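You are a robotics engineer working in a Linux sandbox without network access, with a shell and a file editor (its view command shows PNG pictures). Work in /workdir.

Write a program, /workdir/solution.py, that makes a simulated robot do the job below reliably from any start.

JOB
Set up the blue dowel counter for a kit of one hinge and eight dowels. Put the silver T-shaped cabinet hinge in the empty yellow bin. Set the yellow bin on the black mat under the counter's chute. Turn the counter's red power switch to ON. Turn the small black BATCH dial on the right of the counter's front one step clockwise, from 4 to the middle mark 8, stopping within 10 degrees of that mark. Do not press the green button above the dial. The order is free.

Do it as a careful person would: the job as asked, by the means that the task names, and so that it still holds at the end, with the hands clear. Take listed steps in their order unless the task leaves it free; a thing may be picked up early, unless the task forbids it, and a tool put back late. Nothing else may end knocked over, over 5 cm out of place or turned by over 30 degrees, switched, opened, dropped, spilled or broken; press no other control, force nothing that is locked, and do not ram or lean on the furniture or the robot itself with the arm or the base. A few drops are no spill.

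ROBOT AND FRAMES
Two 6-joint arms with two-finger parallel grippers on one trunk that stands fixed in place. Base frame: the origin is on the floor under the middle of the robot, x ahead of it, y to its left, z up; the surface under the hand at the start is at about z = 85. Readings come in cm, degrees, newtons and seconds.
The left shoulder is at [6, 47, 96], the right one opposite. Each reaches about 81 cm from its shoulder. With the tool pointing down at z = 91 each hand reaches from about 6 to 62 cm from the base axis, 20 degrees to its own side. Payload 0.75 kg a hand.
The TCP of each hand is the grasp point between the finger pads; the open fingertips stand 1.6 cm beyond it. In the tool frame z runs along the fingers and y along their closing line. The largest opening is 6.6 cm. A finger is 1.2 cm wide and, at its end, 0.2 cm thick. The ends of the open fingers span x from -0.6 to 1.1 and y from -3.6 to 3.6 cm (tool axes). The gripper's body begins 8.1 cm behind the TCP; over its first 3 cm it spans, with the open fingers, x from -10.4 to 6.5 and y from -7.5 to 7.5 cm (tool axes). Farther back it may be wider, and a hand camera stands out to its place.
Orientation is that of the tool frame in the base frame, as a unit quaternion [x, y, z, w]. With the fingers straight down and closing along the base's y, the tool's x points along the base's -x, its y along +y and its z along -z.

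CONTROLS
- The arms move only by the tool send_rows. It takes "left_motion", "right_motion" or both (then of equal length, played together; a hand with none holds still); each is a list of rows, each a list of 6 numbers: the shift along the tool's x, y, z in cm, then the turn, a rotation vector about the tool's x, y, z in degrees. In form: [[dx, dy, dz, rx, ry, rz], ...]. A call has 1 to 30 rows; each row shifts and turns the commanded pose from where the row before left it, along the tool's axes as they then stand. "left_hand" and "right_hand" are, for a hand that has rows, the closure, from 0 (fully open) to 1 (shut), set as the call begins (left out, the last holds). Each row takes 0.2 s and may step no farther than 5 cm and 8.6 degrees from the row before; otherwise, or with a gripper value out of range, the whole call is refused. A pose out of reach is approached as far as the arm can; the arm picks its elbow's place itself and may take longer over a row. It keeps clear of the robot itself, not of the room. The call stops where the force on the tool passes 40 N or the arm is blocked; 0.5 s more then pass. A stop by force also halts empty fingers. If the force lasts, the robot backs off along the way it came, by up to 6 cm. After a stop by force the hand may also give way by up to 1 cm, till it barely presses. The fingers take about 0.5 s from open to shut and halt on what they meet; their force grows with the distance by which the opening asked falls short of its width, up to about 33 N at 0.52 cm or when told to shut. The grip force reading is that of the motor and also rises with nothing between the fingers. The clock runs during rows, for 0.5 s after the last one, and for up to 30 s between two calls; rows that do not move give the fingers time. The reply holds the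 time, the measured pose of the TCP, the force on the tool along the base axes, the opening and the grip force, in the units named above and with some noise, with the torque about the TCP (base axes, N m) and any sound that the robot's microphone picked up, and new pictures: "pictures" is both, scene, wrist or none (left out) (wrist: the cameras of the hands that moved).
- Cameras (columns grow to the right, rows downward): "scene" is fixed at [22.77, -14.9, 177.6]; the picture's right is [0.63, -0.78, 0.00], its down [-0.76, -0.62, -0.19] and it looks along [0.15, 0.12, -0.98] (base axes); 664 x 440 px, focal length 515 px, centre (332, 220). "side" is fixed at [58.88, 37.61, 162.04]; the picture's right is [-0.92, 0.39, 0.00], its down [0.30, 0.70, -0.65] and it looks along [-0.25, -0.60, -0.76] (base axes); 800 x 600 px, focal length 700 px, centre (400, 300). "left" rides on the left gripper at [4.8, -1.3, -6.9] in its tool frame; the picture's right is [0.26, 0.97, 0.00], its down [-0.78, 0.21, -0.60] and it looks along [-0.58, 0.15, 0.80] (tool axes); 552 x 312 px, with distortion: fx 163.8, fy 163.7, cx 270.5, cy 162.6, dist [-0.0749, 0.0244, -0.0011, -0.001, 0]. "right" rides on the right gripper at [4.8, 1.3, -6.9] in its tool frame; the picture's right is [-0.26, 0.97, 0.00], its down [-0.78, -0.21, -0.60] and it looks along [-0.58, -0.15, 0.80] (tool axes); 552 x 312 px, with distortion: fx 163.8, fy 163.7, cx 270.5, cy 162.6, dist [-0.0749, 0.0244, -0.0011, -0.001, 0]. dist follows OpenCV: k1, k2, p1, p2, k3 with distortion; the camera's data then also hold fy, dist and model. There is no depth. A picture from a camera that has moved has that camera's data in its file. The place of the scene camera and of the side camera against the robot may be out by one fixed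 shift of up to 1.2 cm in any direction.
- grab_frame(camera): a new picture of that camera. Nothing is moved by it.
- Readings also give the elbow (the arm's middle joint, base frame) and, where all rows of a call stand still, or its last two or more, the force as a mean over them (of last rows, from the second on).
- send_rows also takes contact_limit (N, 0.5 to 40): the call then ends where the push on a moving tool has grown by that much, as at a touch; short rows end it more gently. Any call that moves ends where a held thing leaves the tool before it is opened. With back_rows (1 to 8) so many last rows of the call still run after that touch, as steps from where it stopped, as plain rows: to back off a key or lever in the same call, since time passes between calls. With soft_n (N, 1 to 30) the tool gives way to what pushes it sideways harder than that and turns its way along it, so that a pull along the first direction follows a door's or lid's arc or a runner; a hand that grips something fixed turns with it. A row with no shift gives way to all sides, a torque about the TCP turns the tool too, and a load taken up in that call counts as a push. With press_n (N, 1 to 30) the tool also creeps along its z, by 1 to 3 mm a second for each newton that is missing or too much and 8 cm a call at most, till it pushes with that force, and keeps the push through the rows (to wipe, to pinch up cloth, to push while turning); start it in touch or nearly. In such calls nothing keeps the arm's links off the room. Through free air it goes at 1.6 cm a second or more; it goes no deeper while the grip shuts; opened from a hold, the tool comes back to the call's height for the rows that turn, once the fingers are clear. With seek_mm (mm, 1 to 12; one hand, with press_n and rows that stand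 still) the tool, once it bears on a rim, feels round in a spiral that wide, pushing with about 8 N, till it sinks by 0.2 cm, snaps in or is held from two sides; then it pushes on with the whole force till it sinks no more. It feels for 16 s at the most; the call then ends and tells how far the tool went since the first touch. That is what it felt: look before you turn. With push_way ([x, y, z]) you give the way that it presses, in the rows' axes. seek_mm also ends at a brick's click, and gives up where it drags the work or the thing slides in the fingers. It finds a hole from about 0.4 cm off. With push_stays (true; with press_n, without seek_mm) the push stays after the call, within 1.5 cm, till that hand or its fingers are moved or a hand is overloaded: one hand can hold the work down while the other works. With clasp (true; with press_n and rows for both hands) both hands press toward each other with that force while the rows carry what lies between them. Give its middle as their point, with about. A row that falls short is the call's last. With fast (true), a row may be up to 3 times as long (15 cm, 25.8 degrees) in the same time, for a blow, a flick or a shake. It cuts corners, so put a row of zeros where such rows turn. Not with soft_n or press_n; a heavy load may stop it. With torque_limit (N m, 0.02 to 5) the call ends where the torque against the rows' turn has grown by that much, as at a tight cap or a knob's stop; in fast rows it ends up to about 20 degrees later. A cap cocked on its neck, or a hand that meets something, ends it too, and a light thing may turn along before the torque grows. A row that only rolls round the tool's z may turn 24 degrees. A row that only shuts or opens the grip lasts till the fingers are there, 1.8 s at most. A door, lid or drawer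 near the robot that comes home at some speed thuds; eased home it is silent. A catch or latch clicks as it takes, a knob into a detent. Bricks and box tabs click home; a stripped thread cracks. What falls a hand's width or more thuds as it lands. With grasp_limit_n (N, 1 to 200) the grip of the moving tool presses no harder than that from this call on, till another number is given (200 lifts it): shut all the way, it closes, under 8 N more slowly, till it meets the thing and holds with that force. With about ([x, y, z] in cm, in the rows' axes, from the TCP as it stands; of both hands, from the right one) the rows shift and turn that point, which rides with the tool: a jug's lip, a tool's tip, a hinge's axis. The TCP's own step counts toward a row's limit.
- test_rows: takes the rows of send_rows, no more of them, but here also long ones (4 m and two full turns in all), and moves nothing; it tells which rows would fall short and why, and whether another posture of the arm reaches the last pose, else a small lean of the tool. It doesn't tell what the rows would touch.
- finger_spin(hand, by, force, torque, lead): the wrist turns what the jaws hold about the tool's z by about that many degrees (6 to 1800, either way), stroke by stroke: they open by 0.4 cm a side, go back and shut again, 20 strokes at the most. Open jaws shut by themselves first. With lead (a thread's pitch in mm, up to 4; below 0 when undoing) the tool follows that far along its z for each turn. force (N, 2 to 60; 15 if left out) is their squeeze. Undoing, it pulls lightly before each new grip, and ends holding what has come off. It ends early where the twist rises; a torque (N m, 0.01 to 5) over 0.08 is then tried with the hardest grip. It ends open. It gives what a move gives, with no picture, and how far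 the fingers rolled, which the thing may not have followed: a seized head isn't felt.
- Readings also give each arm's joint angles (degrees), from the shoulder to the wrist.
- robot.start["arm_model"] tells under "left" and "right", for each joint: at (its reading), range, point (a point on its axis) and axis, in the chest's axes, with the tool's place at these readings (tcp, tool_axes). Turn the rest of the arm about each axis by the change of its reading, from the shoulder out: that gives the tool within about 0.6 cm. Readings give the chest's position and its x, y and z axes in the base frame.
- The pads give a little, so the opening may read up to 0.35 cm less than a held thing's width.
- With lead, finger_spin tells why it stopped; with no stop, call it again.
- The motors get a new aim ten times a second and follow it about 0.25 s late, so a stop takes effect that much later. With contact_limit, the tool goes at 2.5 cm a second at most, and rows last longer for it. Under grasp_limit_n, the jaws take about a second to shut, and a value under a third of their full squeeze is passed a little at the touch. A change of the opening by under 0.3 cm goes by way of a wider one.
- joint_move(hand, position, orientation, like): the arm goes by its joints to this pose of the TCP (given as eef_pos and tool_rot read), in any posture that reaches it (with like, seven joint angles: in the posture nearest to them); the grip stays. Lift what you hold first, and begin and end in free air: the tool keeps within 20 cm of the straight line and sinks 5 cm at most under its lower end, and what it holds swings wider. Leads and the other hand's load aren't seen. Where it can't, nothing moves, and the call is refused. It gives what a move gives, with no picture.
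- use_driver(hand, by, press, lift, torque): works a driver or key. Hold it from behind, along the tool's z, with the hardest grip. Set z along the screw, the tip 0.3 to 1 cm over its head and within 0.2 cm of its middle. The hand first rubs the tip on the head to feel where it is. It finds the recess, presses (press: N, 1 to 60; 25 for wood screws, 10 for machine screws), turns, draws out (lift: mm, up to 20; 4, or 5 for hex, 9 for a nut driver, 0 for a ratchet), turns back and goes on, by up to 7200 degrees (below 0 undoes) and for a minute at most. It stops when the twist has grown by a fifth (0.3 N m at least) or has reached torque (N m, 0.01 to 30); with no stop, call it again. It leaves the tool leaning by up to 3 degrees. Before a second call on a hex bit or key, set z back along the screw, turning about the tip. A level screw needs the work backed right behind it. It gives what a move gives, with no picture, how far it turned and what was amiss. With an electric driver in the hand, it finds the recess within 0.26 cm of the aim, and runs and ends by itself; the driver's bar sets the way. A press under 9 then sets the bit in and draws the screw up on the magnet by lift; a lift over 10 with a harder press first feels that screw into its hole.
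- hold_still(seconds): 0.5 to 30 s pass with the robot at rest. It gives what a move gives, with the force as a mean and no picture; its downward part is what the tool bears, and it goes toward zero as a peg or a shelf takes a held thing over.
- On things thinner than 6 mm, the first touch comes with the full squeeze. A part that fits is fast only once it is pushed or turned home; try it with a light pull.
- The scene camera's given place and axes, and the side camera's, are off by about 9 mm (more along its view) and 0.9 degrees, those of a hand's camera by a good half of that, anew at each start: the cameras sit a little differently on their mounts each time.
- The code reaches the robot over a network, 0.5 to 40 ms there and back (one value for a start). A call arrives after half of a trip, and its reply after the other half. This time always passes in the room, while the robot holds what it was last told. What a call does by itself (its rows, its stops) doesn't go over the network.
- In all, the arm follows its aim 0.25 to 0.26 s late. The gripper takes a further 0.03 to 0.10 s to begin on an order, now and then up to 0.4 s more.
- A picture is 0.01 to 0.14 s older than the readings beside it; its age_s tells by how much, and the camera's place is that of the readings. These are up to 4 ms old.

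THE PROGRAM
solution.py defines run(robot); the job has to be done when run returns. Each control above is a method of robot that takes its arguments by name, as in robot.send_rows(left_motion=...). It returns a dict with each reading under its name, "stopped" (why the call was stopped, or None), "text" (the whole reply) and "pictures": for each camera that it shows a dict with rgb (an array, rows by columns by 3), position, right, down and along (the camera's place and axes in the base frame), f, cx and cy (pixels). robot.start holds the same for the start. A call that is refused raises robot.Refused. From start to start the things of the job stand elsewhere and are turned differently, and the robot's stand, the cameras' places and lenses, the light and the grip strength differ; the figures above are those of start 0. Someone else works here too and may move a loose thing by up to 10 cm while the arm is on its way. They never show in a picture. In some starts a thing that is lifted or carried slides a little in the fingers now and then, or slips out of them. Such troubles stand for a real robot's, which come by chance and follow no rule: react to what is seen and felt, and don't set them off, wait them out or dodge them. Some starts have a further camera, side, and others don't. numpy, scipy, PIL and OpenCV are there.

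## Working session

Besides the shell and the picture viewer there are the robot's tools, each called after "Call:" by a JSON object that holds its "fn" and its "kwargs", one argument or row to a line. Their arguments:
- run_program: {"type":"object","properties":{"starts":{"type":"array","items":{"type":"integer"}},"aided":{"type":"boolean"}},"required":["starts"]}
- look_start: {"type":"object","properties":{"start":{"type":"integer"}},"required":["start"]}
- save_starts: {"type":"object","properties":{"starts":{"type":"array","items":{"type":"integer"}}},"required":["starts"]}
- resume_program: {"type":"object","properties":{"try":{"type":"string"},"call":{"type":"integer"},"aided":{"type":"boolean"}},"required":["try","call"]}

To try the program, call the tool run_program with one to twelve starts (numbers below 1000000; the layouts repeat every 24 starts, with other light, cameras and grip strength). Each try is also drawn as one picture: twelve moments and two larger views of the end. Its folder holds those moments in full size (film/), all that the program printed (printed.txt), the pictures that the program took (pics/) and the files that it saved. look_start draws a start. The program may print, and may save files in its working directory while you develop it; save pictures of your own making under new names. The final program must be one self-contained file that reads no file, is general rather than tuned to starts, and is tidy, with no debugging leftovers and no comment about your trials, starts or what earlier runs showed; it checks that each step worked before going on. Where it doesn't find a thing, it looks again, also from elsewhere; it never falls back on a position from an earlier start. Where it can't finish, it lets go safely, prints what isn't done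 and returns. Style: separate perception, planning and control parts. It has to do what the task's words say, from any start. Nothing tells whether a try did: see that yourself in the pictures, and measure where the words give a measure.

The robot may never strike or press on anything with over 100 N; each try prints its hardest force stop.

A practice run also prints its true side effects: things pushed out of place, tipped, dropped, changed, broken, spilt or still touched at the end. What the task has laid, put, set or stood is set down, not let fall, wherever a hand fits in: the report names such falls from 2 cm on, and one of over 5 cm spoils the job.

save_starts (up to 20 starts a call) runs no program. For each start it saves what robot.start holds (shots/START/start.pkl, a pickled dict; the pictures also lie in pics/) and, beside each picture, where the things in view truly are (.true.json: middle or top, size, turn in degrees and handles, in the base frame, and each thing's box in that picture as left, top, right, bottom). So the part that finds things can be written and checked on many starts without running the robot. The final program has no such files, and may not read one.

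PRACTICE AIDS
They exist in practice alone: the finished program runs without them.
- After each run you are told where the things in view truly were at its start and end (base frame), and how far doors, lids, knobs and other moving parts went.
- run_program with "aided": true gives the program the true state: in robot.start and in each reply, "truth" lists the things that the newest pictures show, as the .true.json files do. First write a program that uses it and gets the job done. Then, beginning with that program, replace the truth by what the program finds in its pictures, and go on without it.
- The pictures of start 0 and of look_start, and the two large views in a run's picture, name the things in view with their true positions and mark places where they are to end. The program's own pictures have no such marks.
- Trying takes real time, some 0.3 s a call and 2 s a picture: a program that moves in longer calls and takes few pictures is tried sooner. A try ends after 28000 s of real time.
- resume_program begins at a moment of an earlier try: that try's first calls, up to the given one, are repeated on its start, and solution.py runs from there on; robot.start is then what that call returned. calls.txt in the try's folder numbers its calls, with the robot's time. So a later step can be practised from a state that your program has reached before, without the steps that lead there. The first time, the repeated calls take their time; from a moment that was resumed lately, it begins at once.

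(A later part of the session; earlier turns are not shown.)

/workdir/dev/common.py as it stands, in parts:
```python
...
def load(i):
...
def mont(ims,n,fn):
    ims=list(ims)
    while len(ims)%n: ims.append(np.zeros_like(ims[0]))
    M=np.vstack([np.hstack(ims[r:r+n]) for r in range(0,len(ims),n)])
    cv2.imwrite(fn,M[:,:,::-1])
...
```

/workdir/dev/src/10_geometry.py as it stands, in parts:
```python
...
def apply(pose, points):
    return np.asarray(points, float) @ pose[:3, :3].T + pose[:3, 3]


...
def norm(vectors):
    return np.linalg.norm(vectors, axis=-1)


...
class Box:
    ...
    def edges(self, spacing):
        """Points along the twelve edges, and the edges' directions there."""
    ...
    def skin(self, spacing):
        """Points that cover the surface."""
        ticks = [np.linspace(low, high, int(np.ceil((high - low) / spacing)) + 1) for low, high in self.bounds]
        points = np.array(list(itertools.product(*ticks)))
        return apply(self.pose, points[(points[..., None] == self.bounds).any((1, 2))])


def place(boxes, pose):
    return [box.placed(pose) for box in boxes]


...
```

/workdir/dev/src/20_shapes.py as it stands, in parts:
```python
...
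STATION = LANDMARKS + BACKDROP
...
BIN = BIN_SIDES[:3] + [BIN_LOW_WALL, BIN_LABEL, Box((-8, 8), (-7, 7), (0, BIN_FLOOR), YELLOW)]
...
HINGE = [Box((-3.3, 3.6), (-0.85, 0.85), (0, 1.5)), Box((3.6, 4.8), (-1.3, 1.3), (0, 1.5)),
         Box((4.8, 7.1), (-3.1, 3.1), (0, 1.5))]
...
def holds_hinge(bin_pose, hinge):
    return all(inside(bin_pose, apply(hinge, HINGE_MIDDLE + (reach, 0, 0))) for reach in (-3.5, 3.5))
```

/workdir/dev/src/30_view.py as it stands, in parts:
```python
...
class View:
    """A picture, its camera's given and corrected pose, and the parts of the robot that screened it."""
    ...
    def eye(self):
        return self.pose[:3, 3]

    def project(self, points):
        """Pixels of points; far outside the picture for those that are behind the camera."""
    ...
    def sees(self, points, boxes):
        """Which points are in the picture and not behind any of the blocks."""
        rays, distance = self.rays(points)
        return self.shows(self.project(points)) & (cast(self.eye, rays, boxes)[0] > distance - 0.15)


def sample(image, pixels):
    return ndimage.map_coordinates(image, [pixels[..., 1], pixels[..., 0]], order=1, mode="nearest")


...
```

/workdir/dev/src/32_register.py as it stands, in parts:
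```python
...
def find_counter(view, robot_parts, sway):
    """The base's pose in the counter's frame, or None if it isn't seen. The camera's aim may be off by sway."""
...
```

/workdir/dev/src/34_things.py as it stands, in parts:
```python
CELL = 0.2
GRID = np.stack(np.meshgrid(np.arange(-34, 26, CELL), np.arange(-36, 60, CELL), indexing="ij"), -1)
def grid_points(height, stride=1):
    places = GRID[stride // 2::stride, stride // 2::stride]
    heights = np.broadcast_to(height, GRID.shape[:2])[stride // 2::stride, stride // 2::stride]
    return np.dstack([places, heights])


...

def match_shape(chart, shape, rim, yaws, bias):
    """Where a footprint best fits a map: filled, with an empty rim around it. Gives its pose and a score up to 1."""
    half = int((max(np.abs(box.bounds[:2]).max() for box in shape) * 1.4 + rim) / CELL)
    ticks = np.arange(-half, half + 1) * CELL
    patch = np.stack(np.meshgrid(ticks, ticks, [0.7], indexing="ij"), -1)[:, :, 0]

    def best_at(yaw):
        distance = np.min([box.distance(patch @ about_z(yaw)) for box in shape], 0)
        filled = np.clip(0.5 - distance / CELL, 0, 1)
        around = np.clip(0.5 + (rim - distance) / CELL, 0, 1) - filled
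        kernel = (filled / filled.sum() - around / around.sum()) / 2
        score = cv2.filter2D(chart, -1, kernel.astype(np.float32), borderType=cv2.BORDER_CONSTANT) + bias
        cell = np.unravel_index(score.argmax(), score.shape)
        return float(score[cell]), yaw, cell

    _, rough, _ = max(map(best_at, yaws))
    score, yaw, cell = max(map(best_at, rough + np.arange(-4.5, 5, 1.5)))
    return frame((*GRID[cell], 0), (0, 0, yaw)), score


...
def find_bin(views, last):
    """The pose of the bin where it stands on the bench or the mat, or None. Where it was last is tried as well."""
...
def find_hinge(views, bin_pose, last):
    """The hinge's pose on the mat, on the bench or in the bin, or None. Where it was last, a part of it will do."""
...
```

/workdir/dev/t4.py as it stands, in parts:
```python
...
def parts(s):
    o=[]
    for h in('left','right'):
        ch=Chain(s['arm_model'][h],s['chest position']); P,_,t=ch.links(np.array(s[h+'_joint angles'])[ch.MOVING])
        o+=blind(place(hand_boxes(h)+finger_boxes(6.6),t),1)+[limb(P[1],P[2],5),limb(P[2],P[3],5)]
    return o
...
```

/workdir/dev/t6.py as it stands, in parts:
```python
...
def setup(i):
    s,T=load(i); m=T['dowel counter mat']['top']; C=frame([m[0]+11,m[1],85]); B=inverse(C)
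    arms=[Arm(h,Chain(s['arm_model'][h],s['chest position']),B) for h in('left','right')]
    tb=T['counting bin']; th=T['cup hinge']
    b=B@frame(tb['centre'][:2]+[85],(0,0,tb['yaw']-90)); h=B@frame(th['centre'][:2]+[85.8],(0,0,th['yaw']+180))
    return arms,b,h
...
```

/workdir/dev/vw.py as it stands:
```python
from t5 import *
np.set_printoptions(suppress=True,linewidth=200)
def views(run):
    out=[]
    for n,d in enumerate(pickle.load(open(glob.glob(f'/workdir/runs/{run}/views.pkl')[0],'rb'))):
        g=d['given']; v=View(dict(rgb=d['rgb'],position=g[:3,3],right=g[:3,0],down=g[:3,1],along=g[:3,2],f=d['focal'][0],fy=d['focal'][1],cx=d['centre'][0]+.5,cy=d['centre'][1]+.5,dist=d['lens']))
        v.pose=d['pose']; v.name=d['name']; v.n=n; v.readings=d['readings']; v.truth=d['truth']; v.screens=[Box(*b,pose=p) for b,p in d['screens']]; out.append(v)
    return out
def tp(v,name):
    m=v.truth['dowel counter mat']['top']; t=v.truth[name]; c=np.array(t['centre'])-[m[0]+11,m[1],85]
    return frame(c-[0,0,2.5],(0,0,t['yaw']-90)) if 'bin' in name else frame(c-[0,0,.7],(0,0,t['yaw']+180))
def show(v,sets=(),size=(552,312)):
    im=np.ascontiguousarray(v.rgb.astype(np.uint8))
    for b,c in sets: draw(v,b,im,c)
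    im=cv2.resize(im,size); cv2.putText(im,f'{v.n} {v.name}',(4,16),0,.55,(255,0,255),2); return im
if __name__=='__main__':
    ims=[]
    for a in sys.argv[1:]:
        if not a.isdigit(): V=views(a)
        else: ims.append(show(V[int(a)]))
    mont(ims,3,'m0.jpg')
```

```bash
cd /workdir/dev; python summ.py 008 | cut -c1-260; for s in 54 70; do echo == $s; grep -B4 -A4 -m1 "SETBACK.*force" ../runs/008_start$s/dev.txt | sed -e 's/ trim.*//' -e 's/ st \[.*//' | cut -c1-150; done
```

```text
== 008_start50 cpu 34.689978617 cams ['scene', 'right', 'left']
   plans hr7.2 bl3.7 bl3.7 br1.5 | knobs -58.5 1.0 -44.5 45.0 | gaps 1.04 1.84 0.24 0.24 1.08
   bin 0.1 0.1 0.1 0.3 0.4 0.1 0.1 0.1 0.1 0.1 0.5 0.2 0.2 | hinge 0.3 0.3 0.4 0.2 0.2 0.2 0.1 0.1 0.1 0.1 0.2 0.2
== 008_start51 cpu 53.717368016 cams ['scene', 'right', 'left']
   plans hr12.5 hl2.3 hl2.3 bl8.4 | knobs -58.5 2.0 -45.5 43.5 | gaps 1.04 1.63 1.63 0.22 1.07
   bin 0.3 0.3 0.3 0.2 0.3 0.3 0.3 0.3 1.0 0.3 0.1 0.1 0.3 0.3 | hinge 0.4 0.4 0.1 0.1 0.3 0.2 0.4 0.4 0.3 0.2 0.8/14(.57) 0.8/14(.57)
== 008_start54 cpu 115.372655801 cams ['scene', 'right', 'left']
   adapt NONE
   SETBACK the right arm stopped: stopped in row 1 (right hand): the force on the tool passed its limit at 40 N (the readings are from after the stop); t
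   SETBACK the left arm stopped: stopped in row 16 (left hand): the held thing left the tool; the commanded pose is now the measured one
   plans bl4.6 bl4.2 br1.7 bl51.8 hr16.6 hr15.6 hl11.2 hl4.7 br6.8 | knobs -59.5 1.5 -45.0 42.5 | gaps 1.06 0.23 0.23 1.6 1.9 1.6 0.23 1.03
   bin 0.1 0.1 0.4 0.1 1.1 1.1 0.3 0.2 0.4 1.1 0.3 0.2 0.2 0.2 0.2 1.1 1.1 1.1 0.4 1.1 1.1 1.1 1.1 1.1 1.1 1.2 0.5 0.2 0.1 | hinge 17.6/145(.54) 17.6/145 18.7/18 18.5/23(.49) 20.6/81 20.8/86(.59) 0.3(.59) 0.3 0.3 0.5 0.3 0.1 0.4 0.4 0.2 0.3 0.3 0.1 0.4 0.4 0.1
== 008_start56 cpu 39.531951588 cams ['scene', 'right', 'left']
   plans hl3.9 hl4.1 bl8.3 | knobs -58.5 2.5 -45.0 44.5 | gaps 1.05 1.59 0.24 1.08
   bin 0.9 0.9 0.9 0.9 0.2 0.9 0.1 0.1 0.6 0.6 | hinge 0.2 0.2 0.2 0.0 0.3 0.1 0.1 0.1 0.1
== 008_start58 cpu 59.630357775 cams ['scene', 'right', 'left']
   SETBACK the hinge or its goal isn't seen where the hand can get at it
   SETBACK the right arm stopped: stopped in row 11 (right hand): the held thing left the tool; the commanded pose is now the measured one
   plans hl7.5 hl7.7 hr7.9 hr8.2 hl2.0 bl8.0 | knobs -58.0 3.0 -45.5 46.5 | gaps 1.05 1.64 1.64 1.64 0.23 1.09
   bin 0.1 0.1 0.4 0.4 0.3 0.3 0.3 0.3 0.3 0.3 0.1 0.1 0.3 0.3 0.3 0.1 0.0 0.1 0.2 0.3 | hinge 0.1 0.1 0.1 None 0.3 0.1 0.1 0.3 0.1 0.1 0.4 0.2 0.2 0.4(.57) 0.1 0.5 0.1 0.1
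== 008_start62 cpu 31.440676386 cams ['scene', 'right', 'left']
   plans hl8.9 hl8.4 br8.8 | knobs -60.0 1.5 -45.0 43.5 | gaps 1.06 1.63 0.24 1.08
   bin 0.1 0.1 0.1 0.3 0.4 0.1 0.1 0.1 0.5 0.5 | hinge 0.3 0.3 0.1 0.1 0.1 0.2 0.9 0.2 0.2
== 008_start66 cpu 55.685324147 cams ['scene', 'right', 'left']
   SETBACK the hinge isn't in the fingers
   plans hr9.0 bl16.6 hl11.9 bl6.6 | knobs -58.5 2.0 -46.0 45.0 | gaps 1.04 0.0 1.92 0.24 1.12
   bin 0.1 0.1 0.3 0.4 0.1 0.2 0.2 0.3 0.5 1.3 0.8 0.2 0.2 | hinge 0.2 0.2 0.2 8.1/79 0.4 0.1 0.1 1.5/20(.46) 1.6/13(.54) 0.4 1.3(.50) 1.3(.50)
== 008_start67 cpu 124.370207332 cams ['scene', 'right', 'left']
   plans bl7.2 br8.0 hr5.3 br1.6 | knobs -57.5 4.0 -43.5 44.5 | gaps 1.05 0.24 1.62 0.24 1.08
   bin 0.1 0.1 0.1 0.2 0.2 0.2 0.2 0.1 0.2 0.1 0.5 0.4 0.3 | hinge 0.1 0.1 0.1 0.1 0.1 0.4 0.1 0.5(.54) 0.9(.59) 0.9(.56) 0.1 0.2
== 008_start70 cpu 46.918436022 cams ['scene', 'right', 'left']
   SETBACK the left arm stopped: stopped in row 19 (left hand): the force on the tool passed its limit at 40 N (the readings are from after the stop); th
   plans hr6.8 hl1.5 hl2.2 bl7.8 bl7.9 | knobs -58.5 2.0 -45.5 44.0 | gaps 1.06 1.65 1.65 0.26 0.26 1.09
   bin 0.2 0.2 0.2 0.2 0.2 0.2 0.2 0.2 0.2 0.2 0.1 0.2 0.3 0.1 0.3 0.4 0.4 | hinge 0.2 0.2 0.2 0.2 0.3 0.4 0.3 0.5/7(.51) 0.5 0.7 0.5(.51) 0.6 0.6 1.0/175(.54) 1.0/176(.54)
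== 008_start71 cpu 92.03077544 cams ['scene', 'right', 'left']
   plans hr38.9 hr5.9 hl3.3 hl3.3 bl7.4 bl1.3 | knobs -57.5 3.0 -44.5 44.5 | gaps 1.05 1.6 1.6 1.6 0.24 0.24 1.09
   bin 0.1 0.1 0.1 0.1 0.1 0.1 0.3 0.1 0.3 0.1 0.1 0.1 0.3 0.2 0.1 0.1 0.1 0.1 0.1 0.2 0.2 | hinge 0.2 0.2 0.2 0.2 0.3 0.3 0.3 0.4 0.4 0.2 0.1 0.2 0.1 0.1 0.2 0.2 0.1 0.1
== 54
   t196 r follow 4 at [-15.8   0.8   4.1] err [-0.06  0.15 -0.03] 0.4 dq [-0.1 -0.1  0.1 -0.3  0.1  0.5] F [-11.3, -10.0, 3.4]
   t197 r follow 3 at [-14.9   0.6   3. ] err [0.02 0.05 0.02] 0.2 dq [-0.1 -0.1  0.2  0.3 -0.2 -0.4] F [-11.5, -9.8, 2.6]
   t198 r follow 4 at [-14.5   0.9   2.6] err [0.05 0.27 0.73] 0.9 dq [-0.1  0.7  0.2 -0.2  0.   0.2] F [-2.0, 3.3, 12.1]
   !! send_rows stopped in row 1 (right hand): the force on the tool passed its limit at 40 N (the readings are from after the stop); the commanded po
 SETBACK the right arm stopped: stopped in row 1 (right hand): the force on the tool passed its limit at 40 N (the readings are from after the stop); 
   t200 r follow 1 at [-14.5   0.9   4.7] err [0.11 0.36 1.23] 1.3 dq [-0.1  1.   0.5 -0.5 -0.2  0.4] F [0.6, -0.5, -8.6]
   t201 r follow 2 at [-14.3   0.6   4.4] err [0.28 0.03 0.95] 1.4 dq [ 0.3  1.  -0.2  0.1  0.7  0. ] F [1.2, 3.5, 5.6]
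   t202 r follow 2 at [-14.4   0.5   4.1] err [ 0.16 -0.05  0.58] 0.7 dq [ 0.2  0.6 -0.1  0.   0.2  0. ] F [-10.6, -13.4, 3.7]
   t203 r follow 1 at [-14.5   0.6   3.5] err [ 0.06  0.01 -0.02] 0.2 dq [-0.  -0.2  0.2  0.1 -0.2 -0.3] F [-7.0, -6.9, 3.3]
== 70
   t182 l follow 7 at [-7.2 36.6  4.3] err [-0.07  0.23  0.04] 0.5 dq [ 0.2  0.2 -0.2  0.2 -0.2 -0.5] F [-9.9, 5.8, 2.4]
   t183 l follow 3 at [-7.1 36.1  3.7] err [-0.21 -0.25 -0.08] 0.5 dq [-0.2  0.1 -0.4 -0.8  0.3  0.7] F [-11.6, 2.7, 1.9]
   l grip 0 gap 0.26 f 20.6 F [-11.0, 3.8, 1.4]
   !! send_rows stopped in row 19 (left hand): the force on the tool passed its limit at 40 N (the readings are from after the stop); the commanded po
 SETBACK the left arm stopped: stopped in row 19 (left hand): the force on the tool passed its limit at 40 N (the readings are from after the stop); t
   t192 l follow 15 at [-6.6 36.1  7.3] err [ 0.22 -0.17  0.82] 1.9 dq [ 0.3  1.  -0.2 -1.7  1.1  1.7] F [-12.8, 4.2, -2.9]
   t194 l follow 2 at [-6.8 36.1  6.8] err [ 0.01 -0.18  0.41] 0.9 dq [ 0.1  0.5  0.1 -1.3  0.   1.6] F [-12.6, 6.1, -2.0]
   t194 l follow 1 at [-7.  36.3  6.5] err [-0.15 -0.05  0.11] 0.4 dq [-0.1  0.4 -0.3  0.1  0.1  0.1] F [-1.4, 2.6, 2.4]
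   t196 l follow 3 at [-6.9 36.3  4.8] err [-0.02 -0.05  0.04] 0.1 dq [-0.   0.1 -0.  -0.1  0.   0.1] F [-2.1, 1.3, 3.2]
```

```bash
cd /workdir/dev && f(){ sed -e 's/ trim.*//' -e 's/ st \[.*//' -e 's/ dq \[[^]]*\]//' | cut -c1-135; }; echo == 66; awk '/plan the hinge/,/plan the bin/' ../runs/008_start66/dev.txt | f | head -50; echo == 70;  awk '/plan the bin/,/SETBACK/' ../runs/008_start70/dev.txt | f | head -22
```

```text
== 66
 plan the hinge: the hinge right cost 9.0 z [ 0.57  0.19 -0.8 ] y [ 0.56 -0.8   0.21] goal [-20.19   3.81   0.8 ] 5 2.8s
   r grip 3.8 gap 3.8 f 0.0 F [3.9, 1.6, -3.2]
   t68 r swing 1 to [  53.    5.  108.  -32.   42. -144.] at [-27.4  -9.5  12.6]
  look #13 r sup 1.00 n 101 surprise 0.18 1.2 ok True left [0.09 0.6 ]
  bin [13, 14] [-18.2   19.67   0.  ] 68 true [-18.4  19.5   2.5] 68 1.1s
  hinge [-15.2  -5.8   0.8] 35 sc 0.74 true [-15.   -5.8   1.5] 36 0.6s
  adapt the hinge right cost 1.4 z [ 0.57  0.19 -0.8 ] y [ 0.56 -0.8   0.21] goal [-20.19   3.81   0.8 ] 5
   t71 r swing 1 to [  46.   25.   91.  -29.   35. -151.] at [-17.7  -6.3   6.4]
  look #15 r sup 0.97 n 34 surprise 0.28 0.7 ok True left [0.08 0.38]
  bin [15, 16] [-18.18  19.84   0.  ] 68 true [-18.4  19.5   2.5] 68 1.0s
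  hinge [-15.2  -5.    0.8] 27 sc 0.66 true [-14.2   3.    1.6] -52 0.5s
  adapt the hinge right cost 2.1 z [ 0.59  0.11 -0.8 ] y [ 0.44 -0.87  0.21] goal [-20.19   3.81   0.8 ] 5
   t75 r follow 6 at [-16.1  -4.9   4.3] err [-0.01 -0.07 -0.08] 0.3 F [-12.3, -11.8, 0.5]
   t76 r follow 3 at [-15.3  -4.6   3.2] err [-0.02  0.1   0.01] 0.3 F [-12.3, -12.2, 2.8]
   t78 r follow 4 at [-14.9  -4.6   2.8] err [-0.    0.04  0.66] 0.5 F [-4.8, -0.3, 10.3]
   r grip 0 gap 0.0 f 17.5 F [0.9, 3.4, 7.8]
 SETBACK the hinge isn't in the fingers
   r grip 3.2 gap 3.04 f 0.1 F [-4.1, -5.9, 10.9]
   t82 r follow 5 at [-17.1  -5.8   6.3] err [-0.07  0.02  0.1 ] 0.4 F [12.5, 12.2, -4.8]
   t89 r swing 2 to [-20. -30. 100.  -0.  95.  -0.] at [-37.6 -50.6  31.1]
  bin [17] [-18.26  19.52  -0.  ] 68 true [-18.4  19.5   2.5] 68 0.7s
  hinge [-13.8   4.4   0.8] -62 sc 0.64 true [-13.6   4.1   1.5] -62 0.4s
 plan the hinge: the bin left cost 16.6 z [-0. -0. -1.] y [-0.93  0.37  0.  ] goal [-15.  24.   0.] 0 10.1s
   l grip 6.6 gap 6.6 f 0.0 F [0.6, 0.7, 0.7]
   t103 l swing 1 to [-20. -30. 100.  -0.  70.  -0.] at [-32.6  62.7  34.8]
   t104 l swing 1 to [-20. -30. 100.   0.  31.   0.] at [-26.4  65.   46.6]
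   t106 l swing 1 to [ 10. -30. 100.   0.  60.  -0.] at [-28.6  46.2  37.5]
  mount sup 0.88 d [-0.08 -0.4   0.16]
   t110 l swing 1 to [ 62.  22.  78. -43.  47.  62.] at [-24.8   5.8  18.3]
  look #21 l sup 0.80 n 315 surprise 2.87 4.3 ok True left [0.12 0.22]
   t112 l swing 1 to [ 62.  22.  78. -44.  46. 122.] at [-22.3   6.9  17.2]
  look #22 l sup 0.93 n 243 surprise 0.36 1.1 ok True left [0.2  0.46]
 plan the hinge: the hinge left cost 11.9 z [ 0.5  -0.14 -0.85] y [0.81 0.42 0.41] goal [-17.44  21.56   0.4 ] -112 14.7s
   l grip 3.8 gap 3.8 f 0.2 F [-6.3, 12.4, -2.3]
   t132 l swing 1 to [ 61.  23.  78. -26.  56.   1.] at [-26.1   8.5  13.4]
  look #23 l sup 0.97 n 111 surprise 0.46 0.6 ok True left [0.36 0.61]
  bin [23, 24] [-18.22  19.6   -0.  ] 68 true [-18.4  19.5   2.5] 68 1.2s
  hinge [-13.6   4.2   0.8] -64 sc 0.83 true [-13.6   4.1   1.5] -62 0.6s
  adapt the hinge left cost 7.4 z [ 0.5  -0.16 -0.85] y [0.82 0.4  0.41] goal [-17.41  21.65   0.4 ] -112
   t136 l swing 1 to [ 54.  44.  53. -22.  56. -10.] at [-16.5   4.8   7.3]
  look #25 l sup 0.95 n 122 surprise 0.38 1.3 ok True left [0.23 0.92]
  bin [25, 26] [-18.32  19.68  -0.  ] 67 true [-18.4  19.5   2.5] 68 0.5s
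  hinge [-13.6   4.2   0.8] -64 sc 0.78 true [-13.6   4.1   1.5] -62 0.6s
  adapt the hinge left cost 6.6 z [ 0.5  -0.16 -0.85] y [0.82 0.4  0.41] goal [-17.46  21.71   0.4 ] -113
   t139 l follow 4 at [-15.2   4.3   5.2] err [ 0.03 -0.02  0.24] 0.2 F [-15.8, 21.0, -0.9]
   t140 l follow 3 at [-14.5   4.1   3.8] err [ 0.02 -0.03  0.02] 0.4 F [-17.1, 20.6, 0.1]
   t142 l follow 4 at [-14.1   4.    3.2] err [0.16 0.02 0.61] 0.7 F [6.6, -12.3, 12.0]
   l grip 0 gap 1.92 f 21.6 F [8.2, -13.9, 9.9]
   t149 l follow 23 at [-17.4  21.8   8.5] err [ 0.07  0.01 -0.07] 0.3 F [-12.2, 4.5, -1.4]
  look #27 l sup 0.00 n 0 
== 70
 plan the bin: the bin left cost 7.8 z [ 0.48 -0.15 -0.87] y [ 0.29  0.96 -0.  ] goal [-11.2   0.    0.8] 0 0.8s
   l grip 4.2 gap 4.22 f 0.1 F [3.2, 3.2, 1.0]
   t173 l swing 1 to [ 29. -24. 129. -10.  46.  13.] at [-20.9  39.2  15.9]
  look #32 l sup 0.98 n 44 surprise 0.92 1.4 ok True left [0.7  1.27]
  bin [32, 33] [-6.97 29.02  0.  ] -17 true [-6.9 28.9  2.5] 163 1.3s
  hinge [-8.6 29.   0.4] 0 sc 0.62 true [-8.7 28.5  1.1] 3 0.6s
  adapt the bin left cost 6.3 z [ 0.48 -0.14 -0.87] y [0.29 0.96 0.  ] goal [-11.2   0.    0.8] 0
   t176 l swing 1 to [ 23.   0. 117.  -8.  32.   8.] at [-10.4  37.4   9.7]
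  look #34 l sup 1.00 n 4 
  bin [34, 35] [-6.93 29.12 -0.  ] -17 true [-6.9 28.9  2.5] 163 1.2s
  hinge [-9.2 29.   0.4] 4 sc 0.72 true [-8.7 28.5  1.1] 3 0.6s
  adapt the bin left cost 6.3 z [ 0.48 -0.15 -0.87] y [ 0.29  0.96 -0.  ] goal [-11.2   0.    0.8] 0
   t180 l follow 4 at [-9.  37.2  7.5] err [ 0.    0.19 -0.1 ] 0.6 F [-11.1, 4.6, 1.6]
   t182 l follow 7 at [-7.2 36.6  4.3] err [-0.07  0.23  0.04] 0.5 F [-9.9, 5.8, 2.4]
   t183 l follow 3 at [-7.1 36.1  3.7] err [-0.21 -0.25 -0.08] 0.5 F [-11.6, 2.7, 1.9]
   l grip 0 gap 0.26 f 20.6 F [-11.0, 3.8, 1.4]
   !! send_rows stopped in row 19 (left hand): the force on the tool passed its limit at 40 N (the readings are from after the stop); t
 SETBACK the left arm stopped: stopped in row 19 (left hand): the force on the tool passed its limit at 40 N (the readings are from aft
 plan the bin: the bin left cost 7.9 z [ 0.48 -0.15 -0.87] y [ 0.3   0.95 -0.  ] goal [-11.2   0.    0.8] 0 1.0s
   l grip 4.2 gap 4.26 f 0.1 F [3.9, 1.1, -1.7]
   t210 l swing 1 to [ 29. -22. 127. -11.  46.  14.] at [-20.4  39.1  15.2]
  look #37 l sup 1.00 n 32 surprise 0.56 1.2 ok True left [0.5 1.2]
```

```bash
cd /workdir/dev && export OMP_NUM_THREADS=1 OPENBLAS_NUM_THREADS=1 && cat > h1.py <<'E'
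from vw import *
_ms=match_shape; G={}
def match_shape(chart,*a):
    r=_ms(chart,*a); G['chart']=chart.copy(); G['r']=r; return r
find_hinge.__globals__['match_shape']=match_shape
def panel(run,ns,last=None):
    V=views(run); vs=[V[n] for n in ns]; b=find_bin(vs,tp(vs[-1],'counting bin')); th=tp(vs[-1],'cup hinge')
    h=find_hinge(vs,b,last if last is None else tp(V[last],'cup hinge'))
    ims=[]
    for v in vs:
        if v.name in('left','right'): ims.append(show(v,[(place(HINGE,th),(0,255,0))][:0],(480,272)))
        else:
            px=v.project(grid_points(1.5)).astype(np.float32)
            im=cv2.remap(v.rgb.astype(np.uint8),px[...,0],px[...,1],cv2.INTER_CUBIC)
            ims.append(cv2.resize(im[40:190,90:355][::-1,::-1].copy(),(480,272)))
    c=np.dstack([((G['chart']+1)*127).astype(np.uint8)]*3)
    for p,col in((G['r'][0],(255,0,0)),(th,(0,255,0))):
        for bx in place(HINGE,p):
            ij=((bx.edges(0.3)[0][:,:2]-GRID[0,0])/CELL+.5).astype(int); c[ij[:,0],ij[:,1]]=col
    c=cv2.resize(c[40:190,90:355][::-1,::-1].copy(),(480,272)); cv2.putText(c,f"{run} {G['r'][1]:.2f}",(4,16),0,.55,(255,0,255),2)
    while len(ims)<2: ims.insert(0,np.zeros_like(c))
    return ims+[c]
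if __name__=='__main__':
    mont(panel('008_start66',[15,16],13)+panel('008_start54',[3])+panel('008_start58',[18,19],18)+panel('008_start58',[20,21],18),3,'m0.jpg')
E
grep -B1 "hinge None" ../runs/008_start58/dev.txt; python h1.py
```

```text
  bin [20, 21] [-13.97  22.8    0.  ] 109 true [-13.7  22.5   2.5] -71 1.0s
  hinge None sc 0.44 true [-15.4  -0.9   1.6] 100 0.5s
```

View /workdir/dev/m0.jpg

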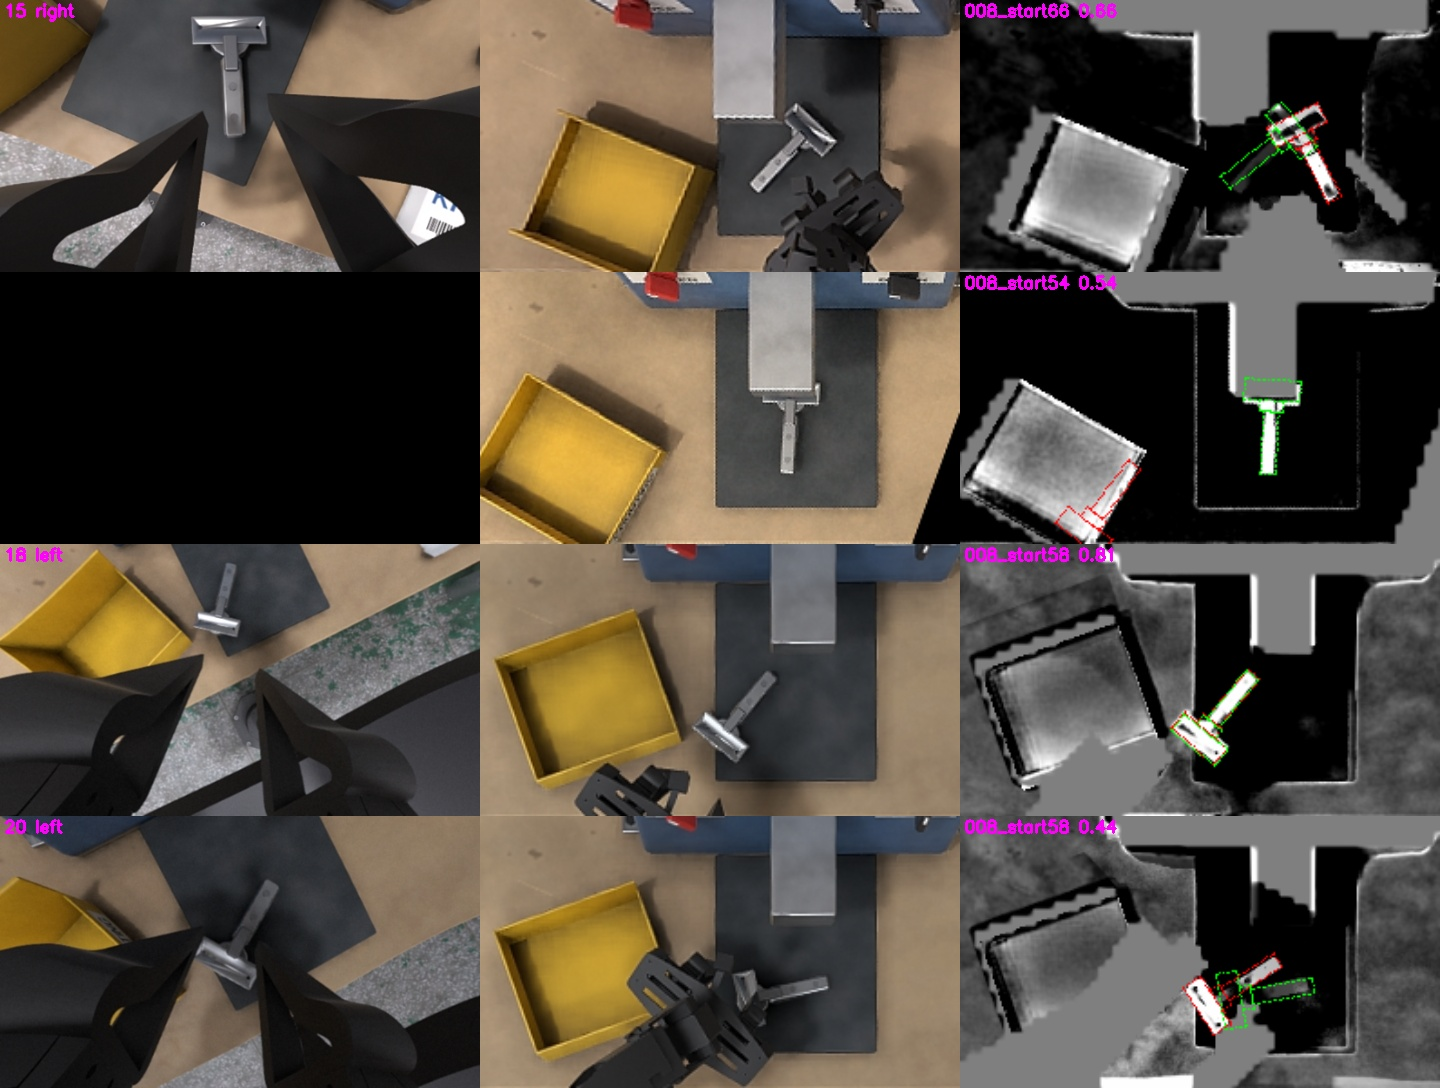

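```bash
cd /workdir/dev && export OMP_NUM_THREADS=1 OPENBLAS_NUM_THREADS=1 && cat > mk.py <<'E'
# registered fixed views of the saved starts, in the format of a run's views.pkl
from t4 import *
for i in range(int(sys.argv[1]),40,2):
    s,T=load(i); out=[]
    for c in('scene','side'):
        v=View(s['pictures'][c]); B=find_counter(v,parts(s),0.8)
        if B is None: print(i,c,'NONE'); continue
        out.append(dict(name=c,rgb=v.rgb.astype(np.uint8),pose=v.pose,given=v.given,focal=v.focal,centre=v.centre,lens=v.lens,readings={},truth=T,screens=[(b.bounds,b.pose) for b in v.screens]))
    os.makedirs(f'/workdir/dev/sv/s{i}',exist_ok=True); pickle.dump(out,open(f'/workdir/dev/sv/s{i}/views.pkl','wb'))
E
(python mk.py 0 & python mk.py 1; wait); sed -i "s#glob.glob(f'/workdir/runs/{run}/views.pkl')\[0\]#(glob.glob(f'/workdir/runs/{run}/views.pkl')+glob.glob(f'/workdir/dev/sv/{run}/views.pkl'))[0]#" vw.py
cat > h2.py <<'E'
from vw import *
import collections
S=collections.defaultdict(list); ims=[]
def med(v,P,boxes,f=np.median):
    m=v.sees(P,boxes+v.screens)
    return f(sample(v.warmth,v.project(P[m]))) if m.sum()>15 else np.nan
g=lambda *a:np.array(list(itertools.product(*a)),float)
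runs=[os.path.basename(r) for r in sorted(glob.glob('../runs/00[78]*'))]+[f's{i}' for i in range(40)]
for run in runs:
    n=0
    for v in views(run)[(0 if run[0]=='s' else 3):]:
        if np.allclose(v.pose,v.given) or norm(v.eye)<10 and v.eye[2]<0: continue
        b=tp(v,'counting bin'); h=tp(v,'cup hinge'); W=STATION+place(BIN,b)
        wood=med(v,g(np.arange(-21,0,2),np.arange(-24,36,2),[0.01]),W+place(HINGE,h)); mat=med(v,g(np.arange(-21,0,1.5),np.arange(-8,8.1,1.5),[.81]),W+place(HINGE,h))
        fl=med(v,apply(b,g(np.arange(-7,7.1),np.arange(-6,6.1),[.41])),W+place(HINGE,h))
        P=np.vstack([x.skin(.4) for x in HINGE]); P=apply(h,P[P[:,2]>1.4]*[.95,.7,1]); hw=med(v,P,W); h8=med(v,P,W,lambda x:np.percentile(x,80))
        k='fixed' if v.name in('scene','side') else 'wrist'; inb=holds_hinge(b,h) and h[2,3]<1.5
        S[k,'wood'].append(wood); S[k,'mat'].append(mat); S[k,'floor'].append(fl); S[k,'floor-wood'].append(fl-wood);S[k,'wood-mat'].append(wood-mat)
        if inb: S[k,'floor-hin'].append(fl-hw); S[k,'floor-hin80'].append(fl-h8)
        elif h[2,3]<1: S[k,'wood-hout'].append(wood-hw); S[k,'wood-hout80'].append(wood-h8)
        if inb and v.name=='scene' and len(v.screens) and n==0:
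            n=1; px=v.project(apply(b,np.dstack(np.meshgrid(np.linspace(-11,11,176),np.linspace(11,-11,176),[1.5])))).astype(np.float32)
            ims.append(cv2.remap(v.rgb.astype(np.uint8),px[...,0],px[...,1],cv2.INTER_CUBIC)); ims.append(np.dstack([np.clip(cv2.remap(v.warmth,px[...,0],px[...,1],cv2.INTER_CUBIC)*300,0,255).astype(np.uint8)]*3))
for k in sorted(S): print(k,np.nanpercentile(S[k],[0,2,10,50,90,98,100]).round(2))
mont(ims,8,'m0.jpg')
E
python h2.py
```

```text
8 side NONE
14 side NONE
32 side NONE
38 side NONE
7 side NONE
('fixed', 'floor') [0.46 0.49 0.5  0.55 0.6  0.65 0.67]
('fixed', 'floor-hin') [0.41 0.42 0.43 0.49 0.53 0.54 0.54]
('fixed', 'floor-hin80') [0.27 0.28 0.3  0.38 0.46 0.47 0.47]
('fixed', 'floor-wood') [0.27 0.3  0.32 0.36 0.4  0.43 0.45]
('fixed', 'mat') [-0.1  -0.08 -0.06 -0.01  0.02  0.07  0.23]
('fixed', 'wood') [0.12 0.15 0.15 0.2  0.23 0.25 0.26]
('fixed', 'wood-hout') [0.16 0.17 0.18 0.19 0.2  0.2  0.21]
('fixed', 'wood-hout80') [0.14 0.15 0.16 0.18 0.19 0.19 0.2 ]
('fixed', 'wood-mat') [-0.06  0.1   0.2   0.21  0.22  0.23  0.24]
('wrist', 'floor') [0.45 0.46 0.53 0.59 0.64 0.65 0.66]
('wrist', 'floor-hin') [0.04 0.26 0.42 0.5  0.54 0.55 0.55]
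('wrist', 'floor-hin80') [-0.02 -0.01  0.02  0.37  0.45  0.47  0.48]
('wrist', 'floor-wood') [0.29 0.29 0.36 0.4  0.42 0.43 0.45]
('wrist', 'mat') [-0.09 -0.09 -0.08 -0.02  0.02  0.03  0.03]
('wrist', 'wood') [0.13 0.14 0.15 0.21 0.24 0.25 0.25]
('wrist', 'wood-hout') [0.14 0.17 0.18 0.2  0.22 0.23 0.24]
('wrist', 'wood-hout80') [0.13 0.16 0.16 0.18 0.21 0.22 0.22]
('wrist', 'wood-mat') [0.16 0.21 0.21 0.22 0.23 0.23 0.24]
```

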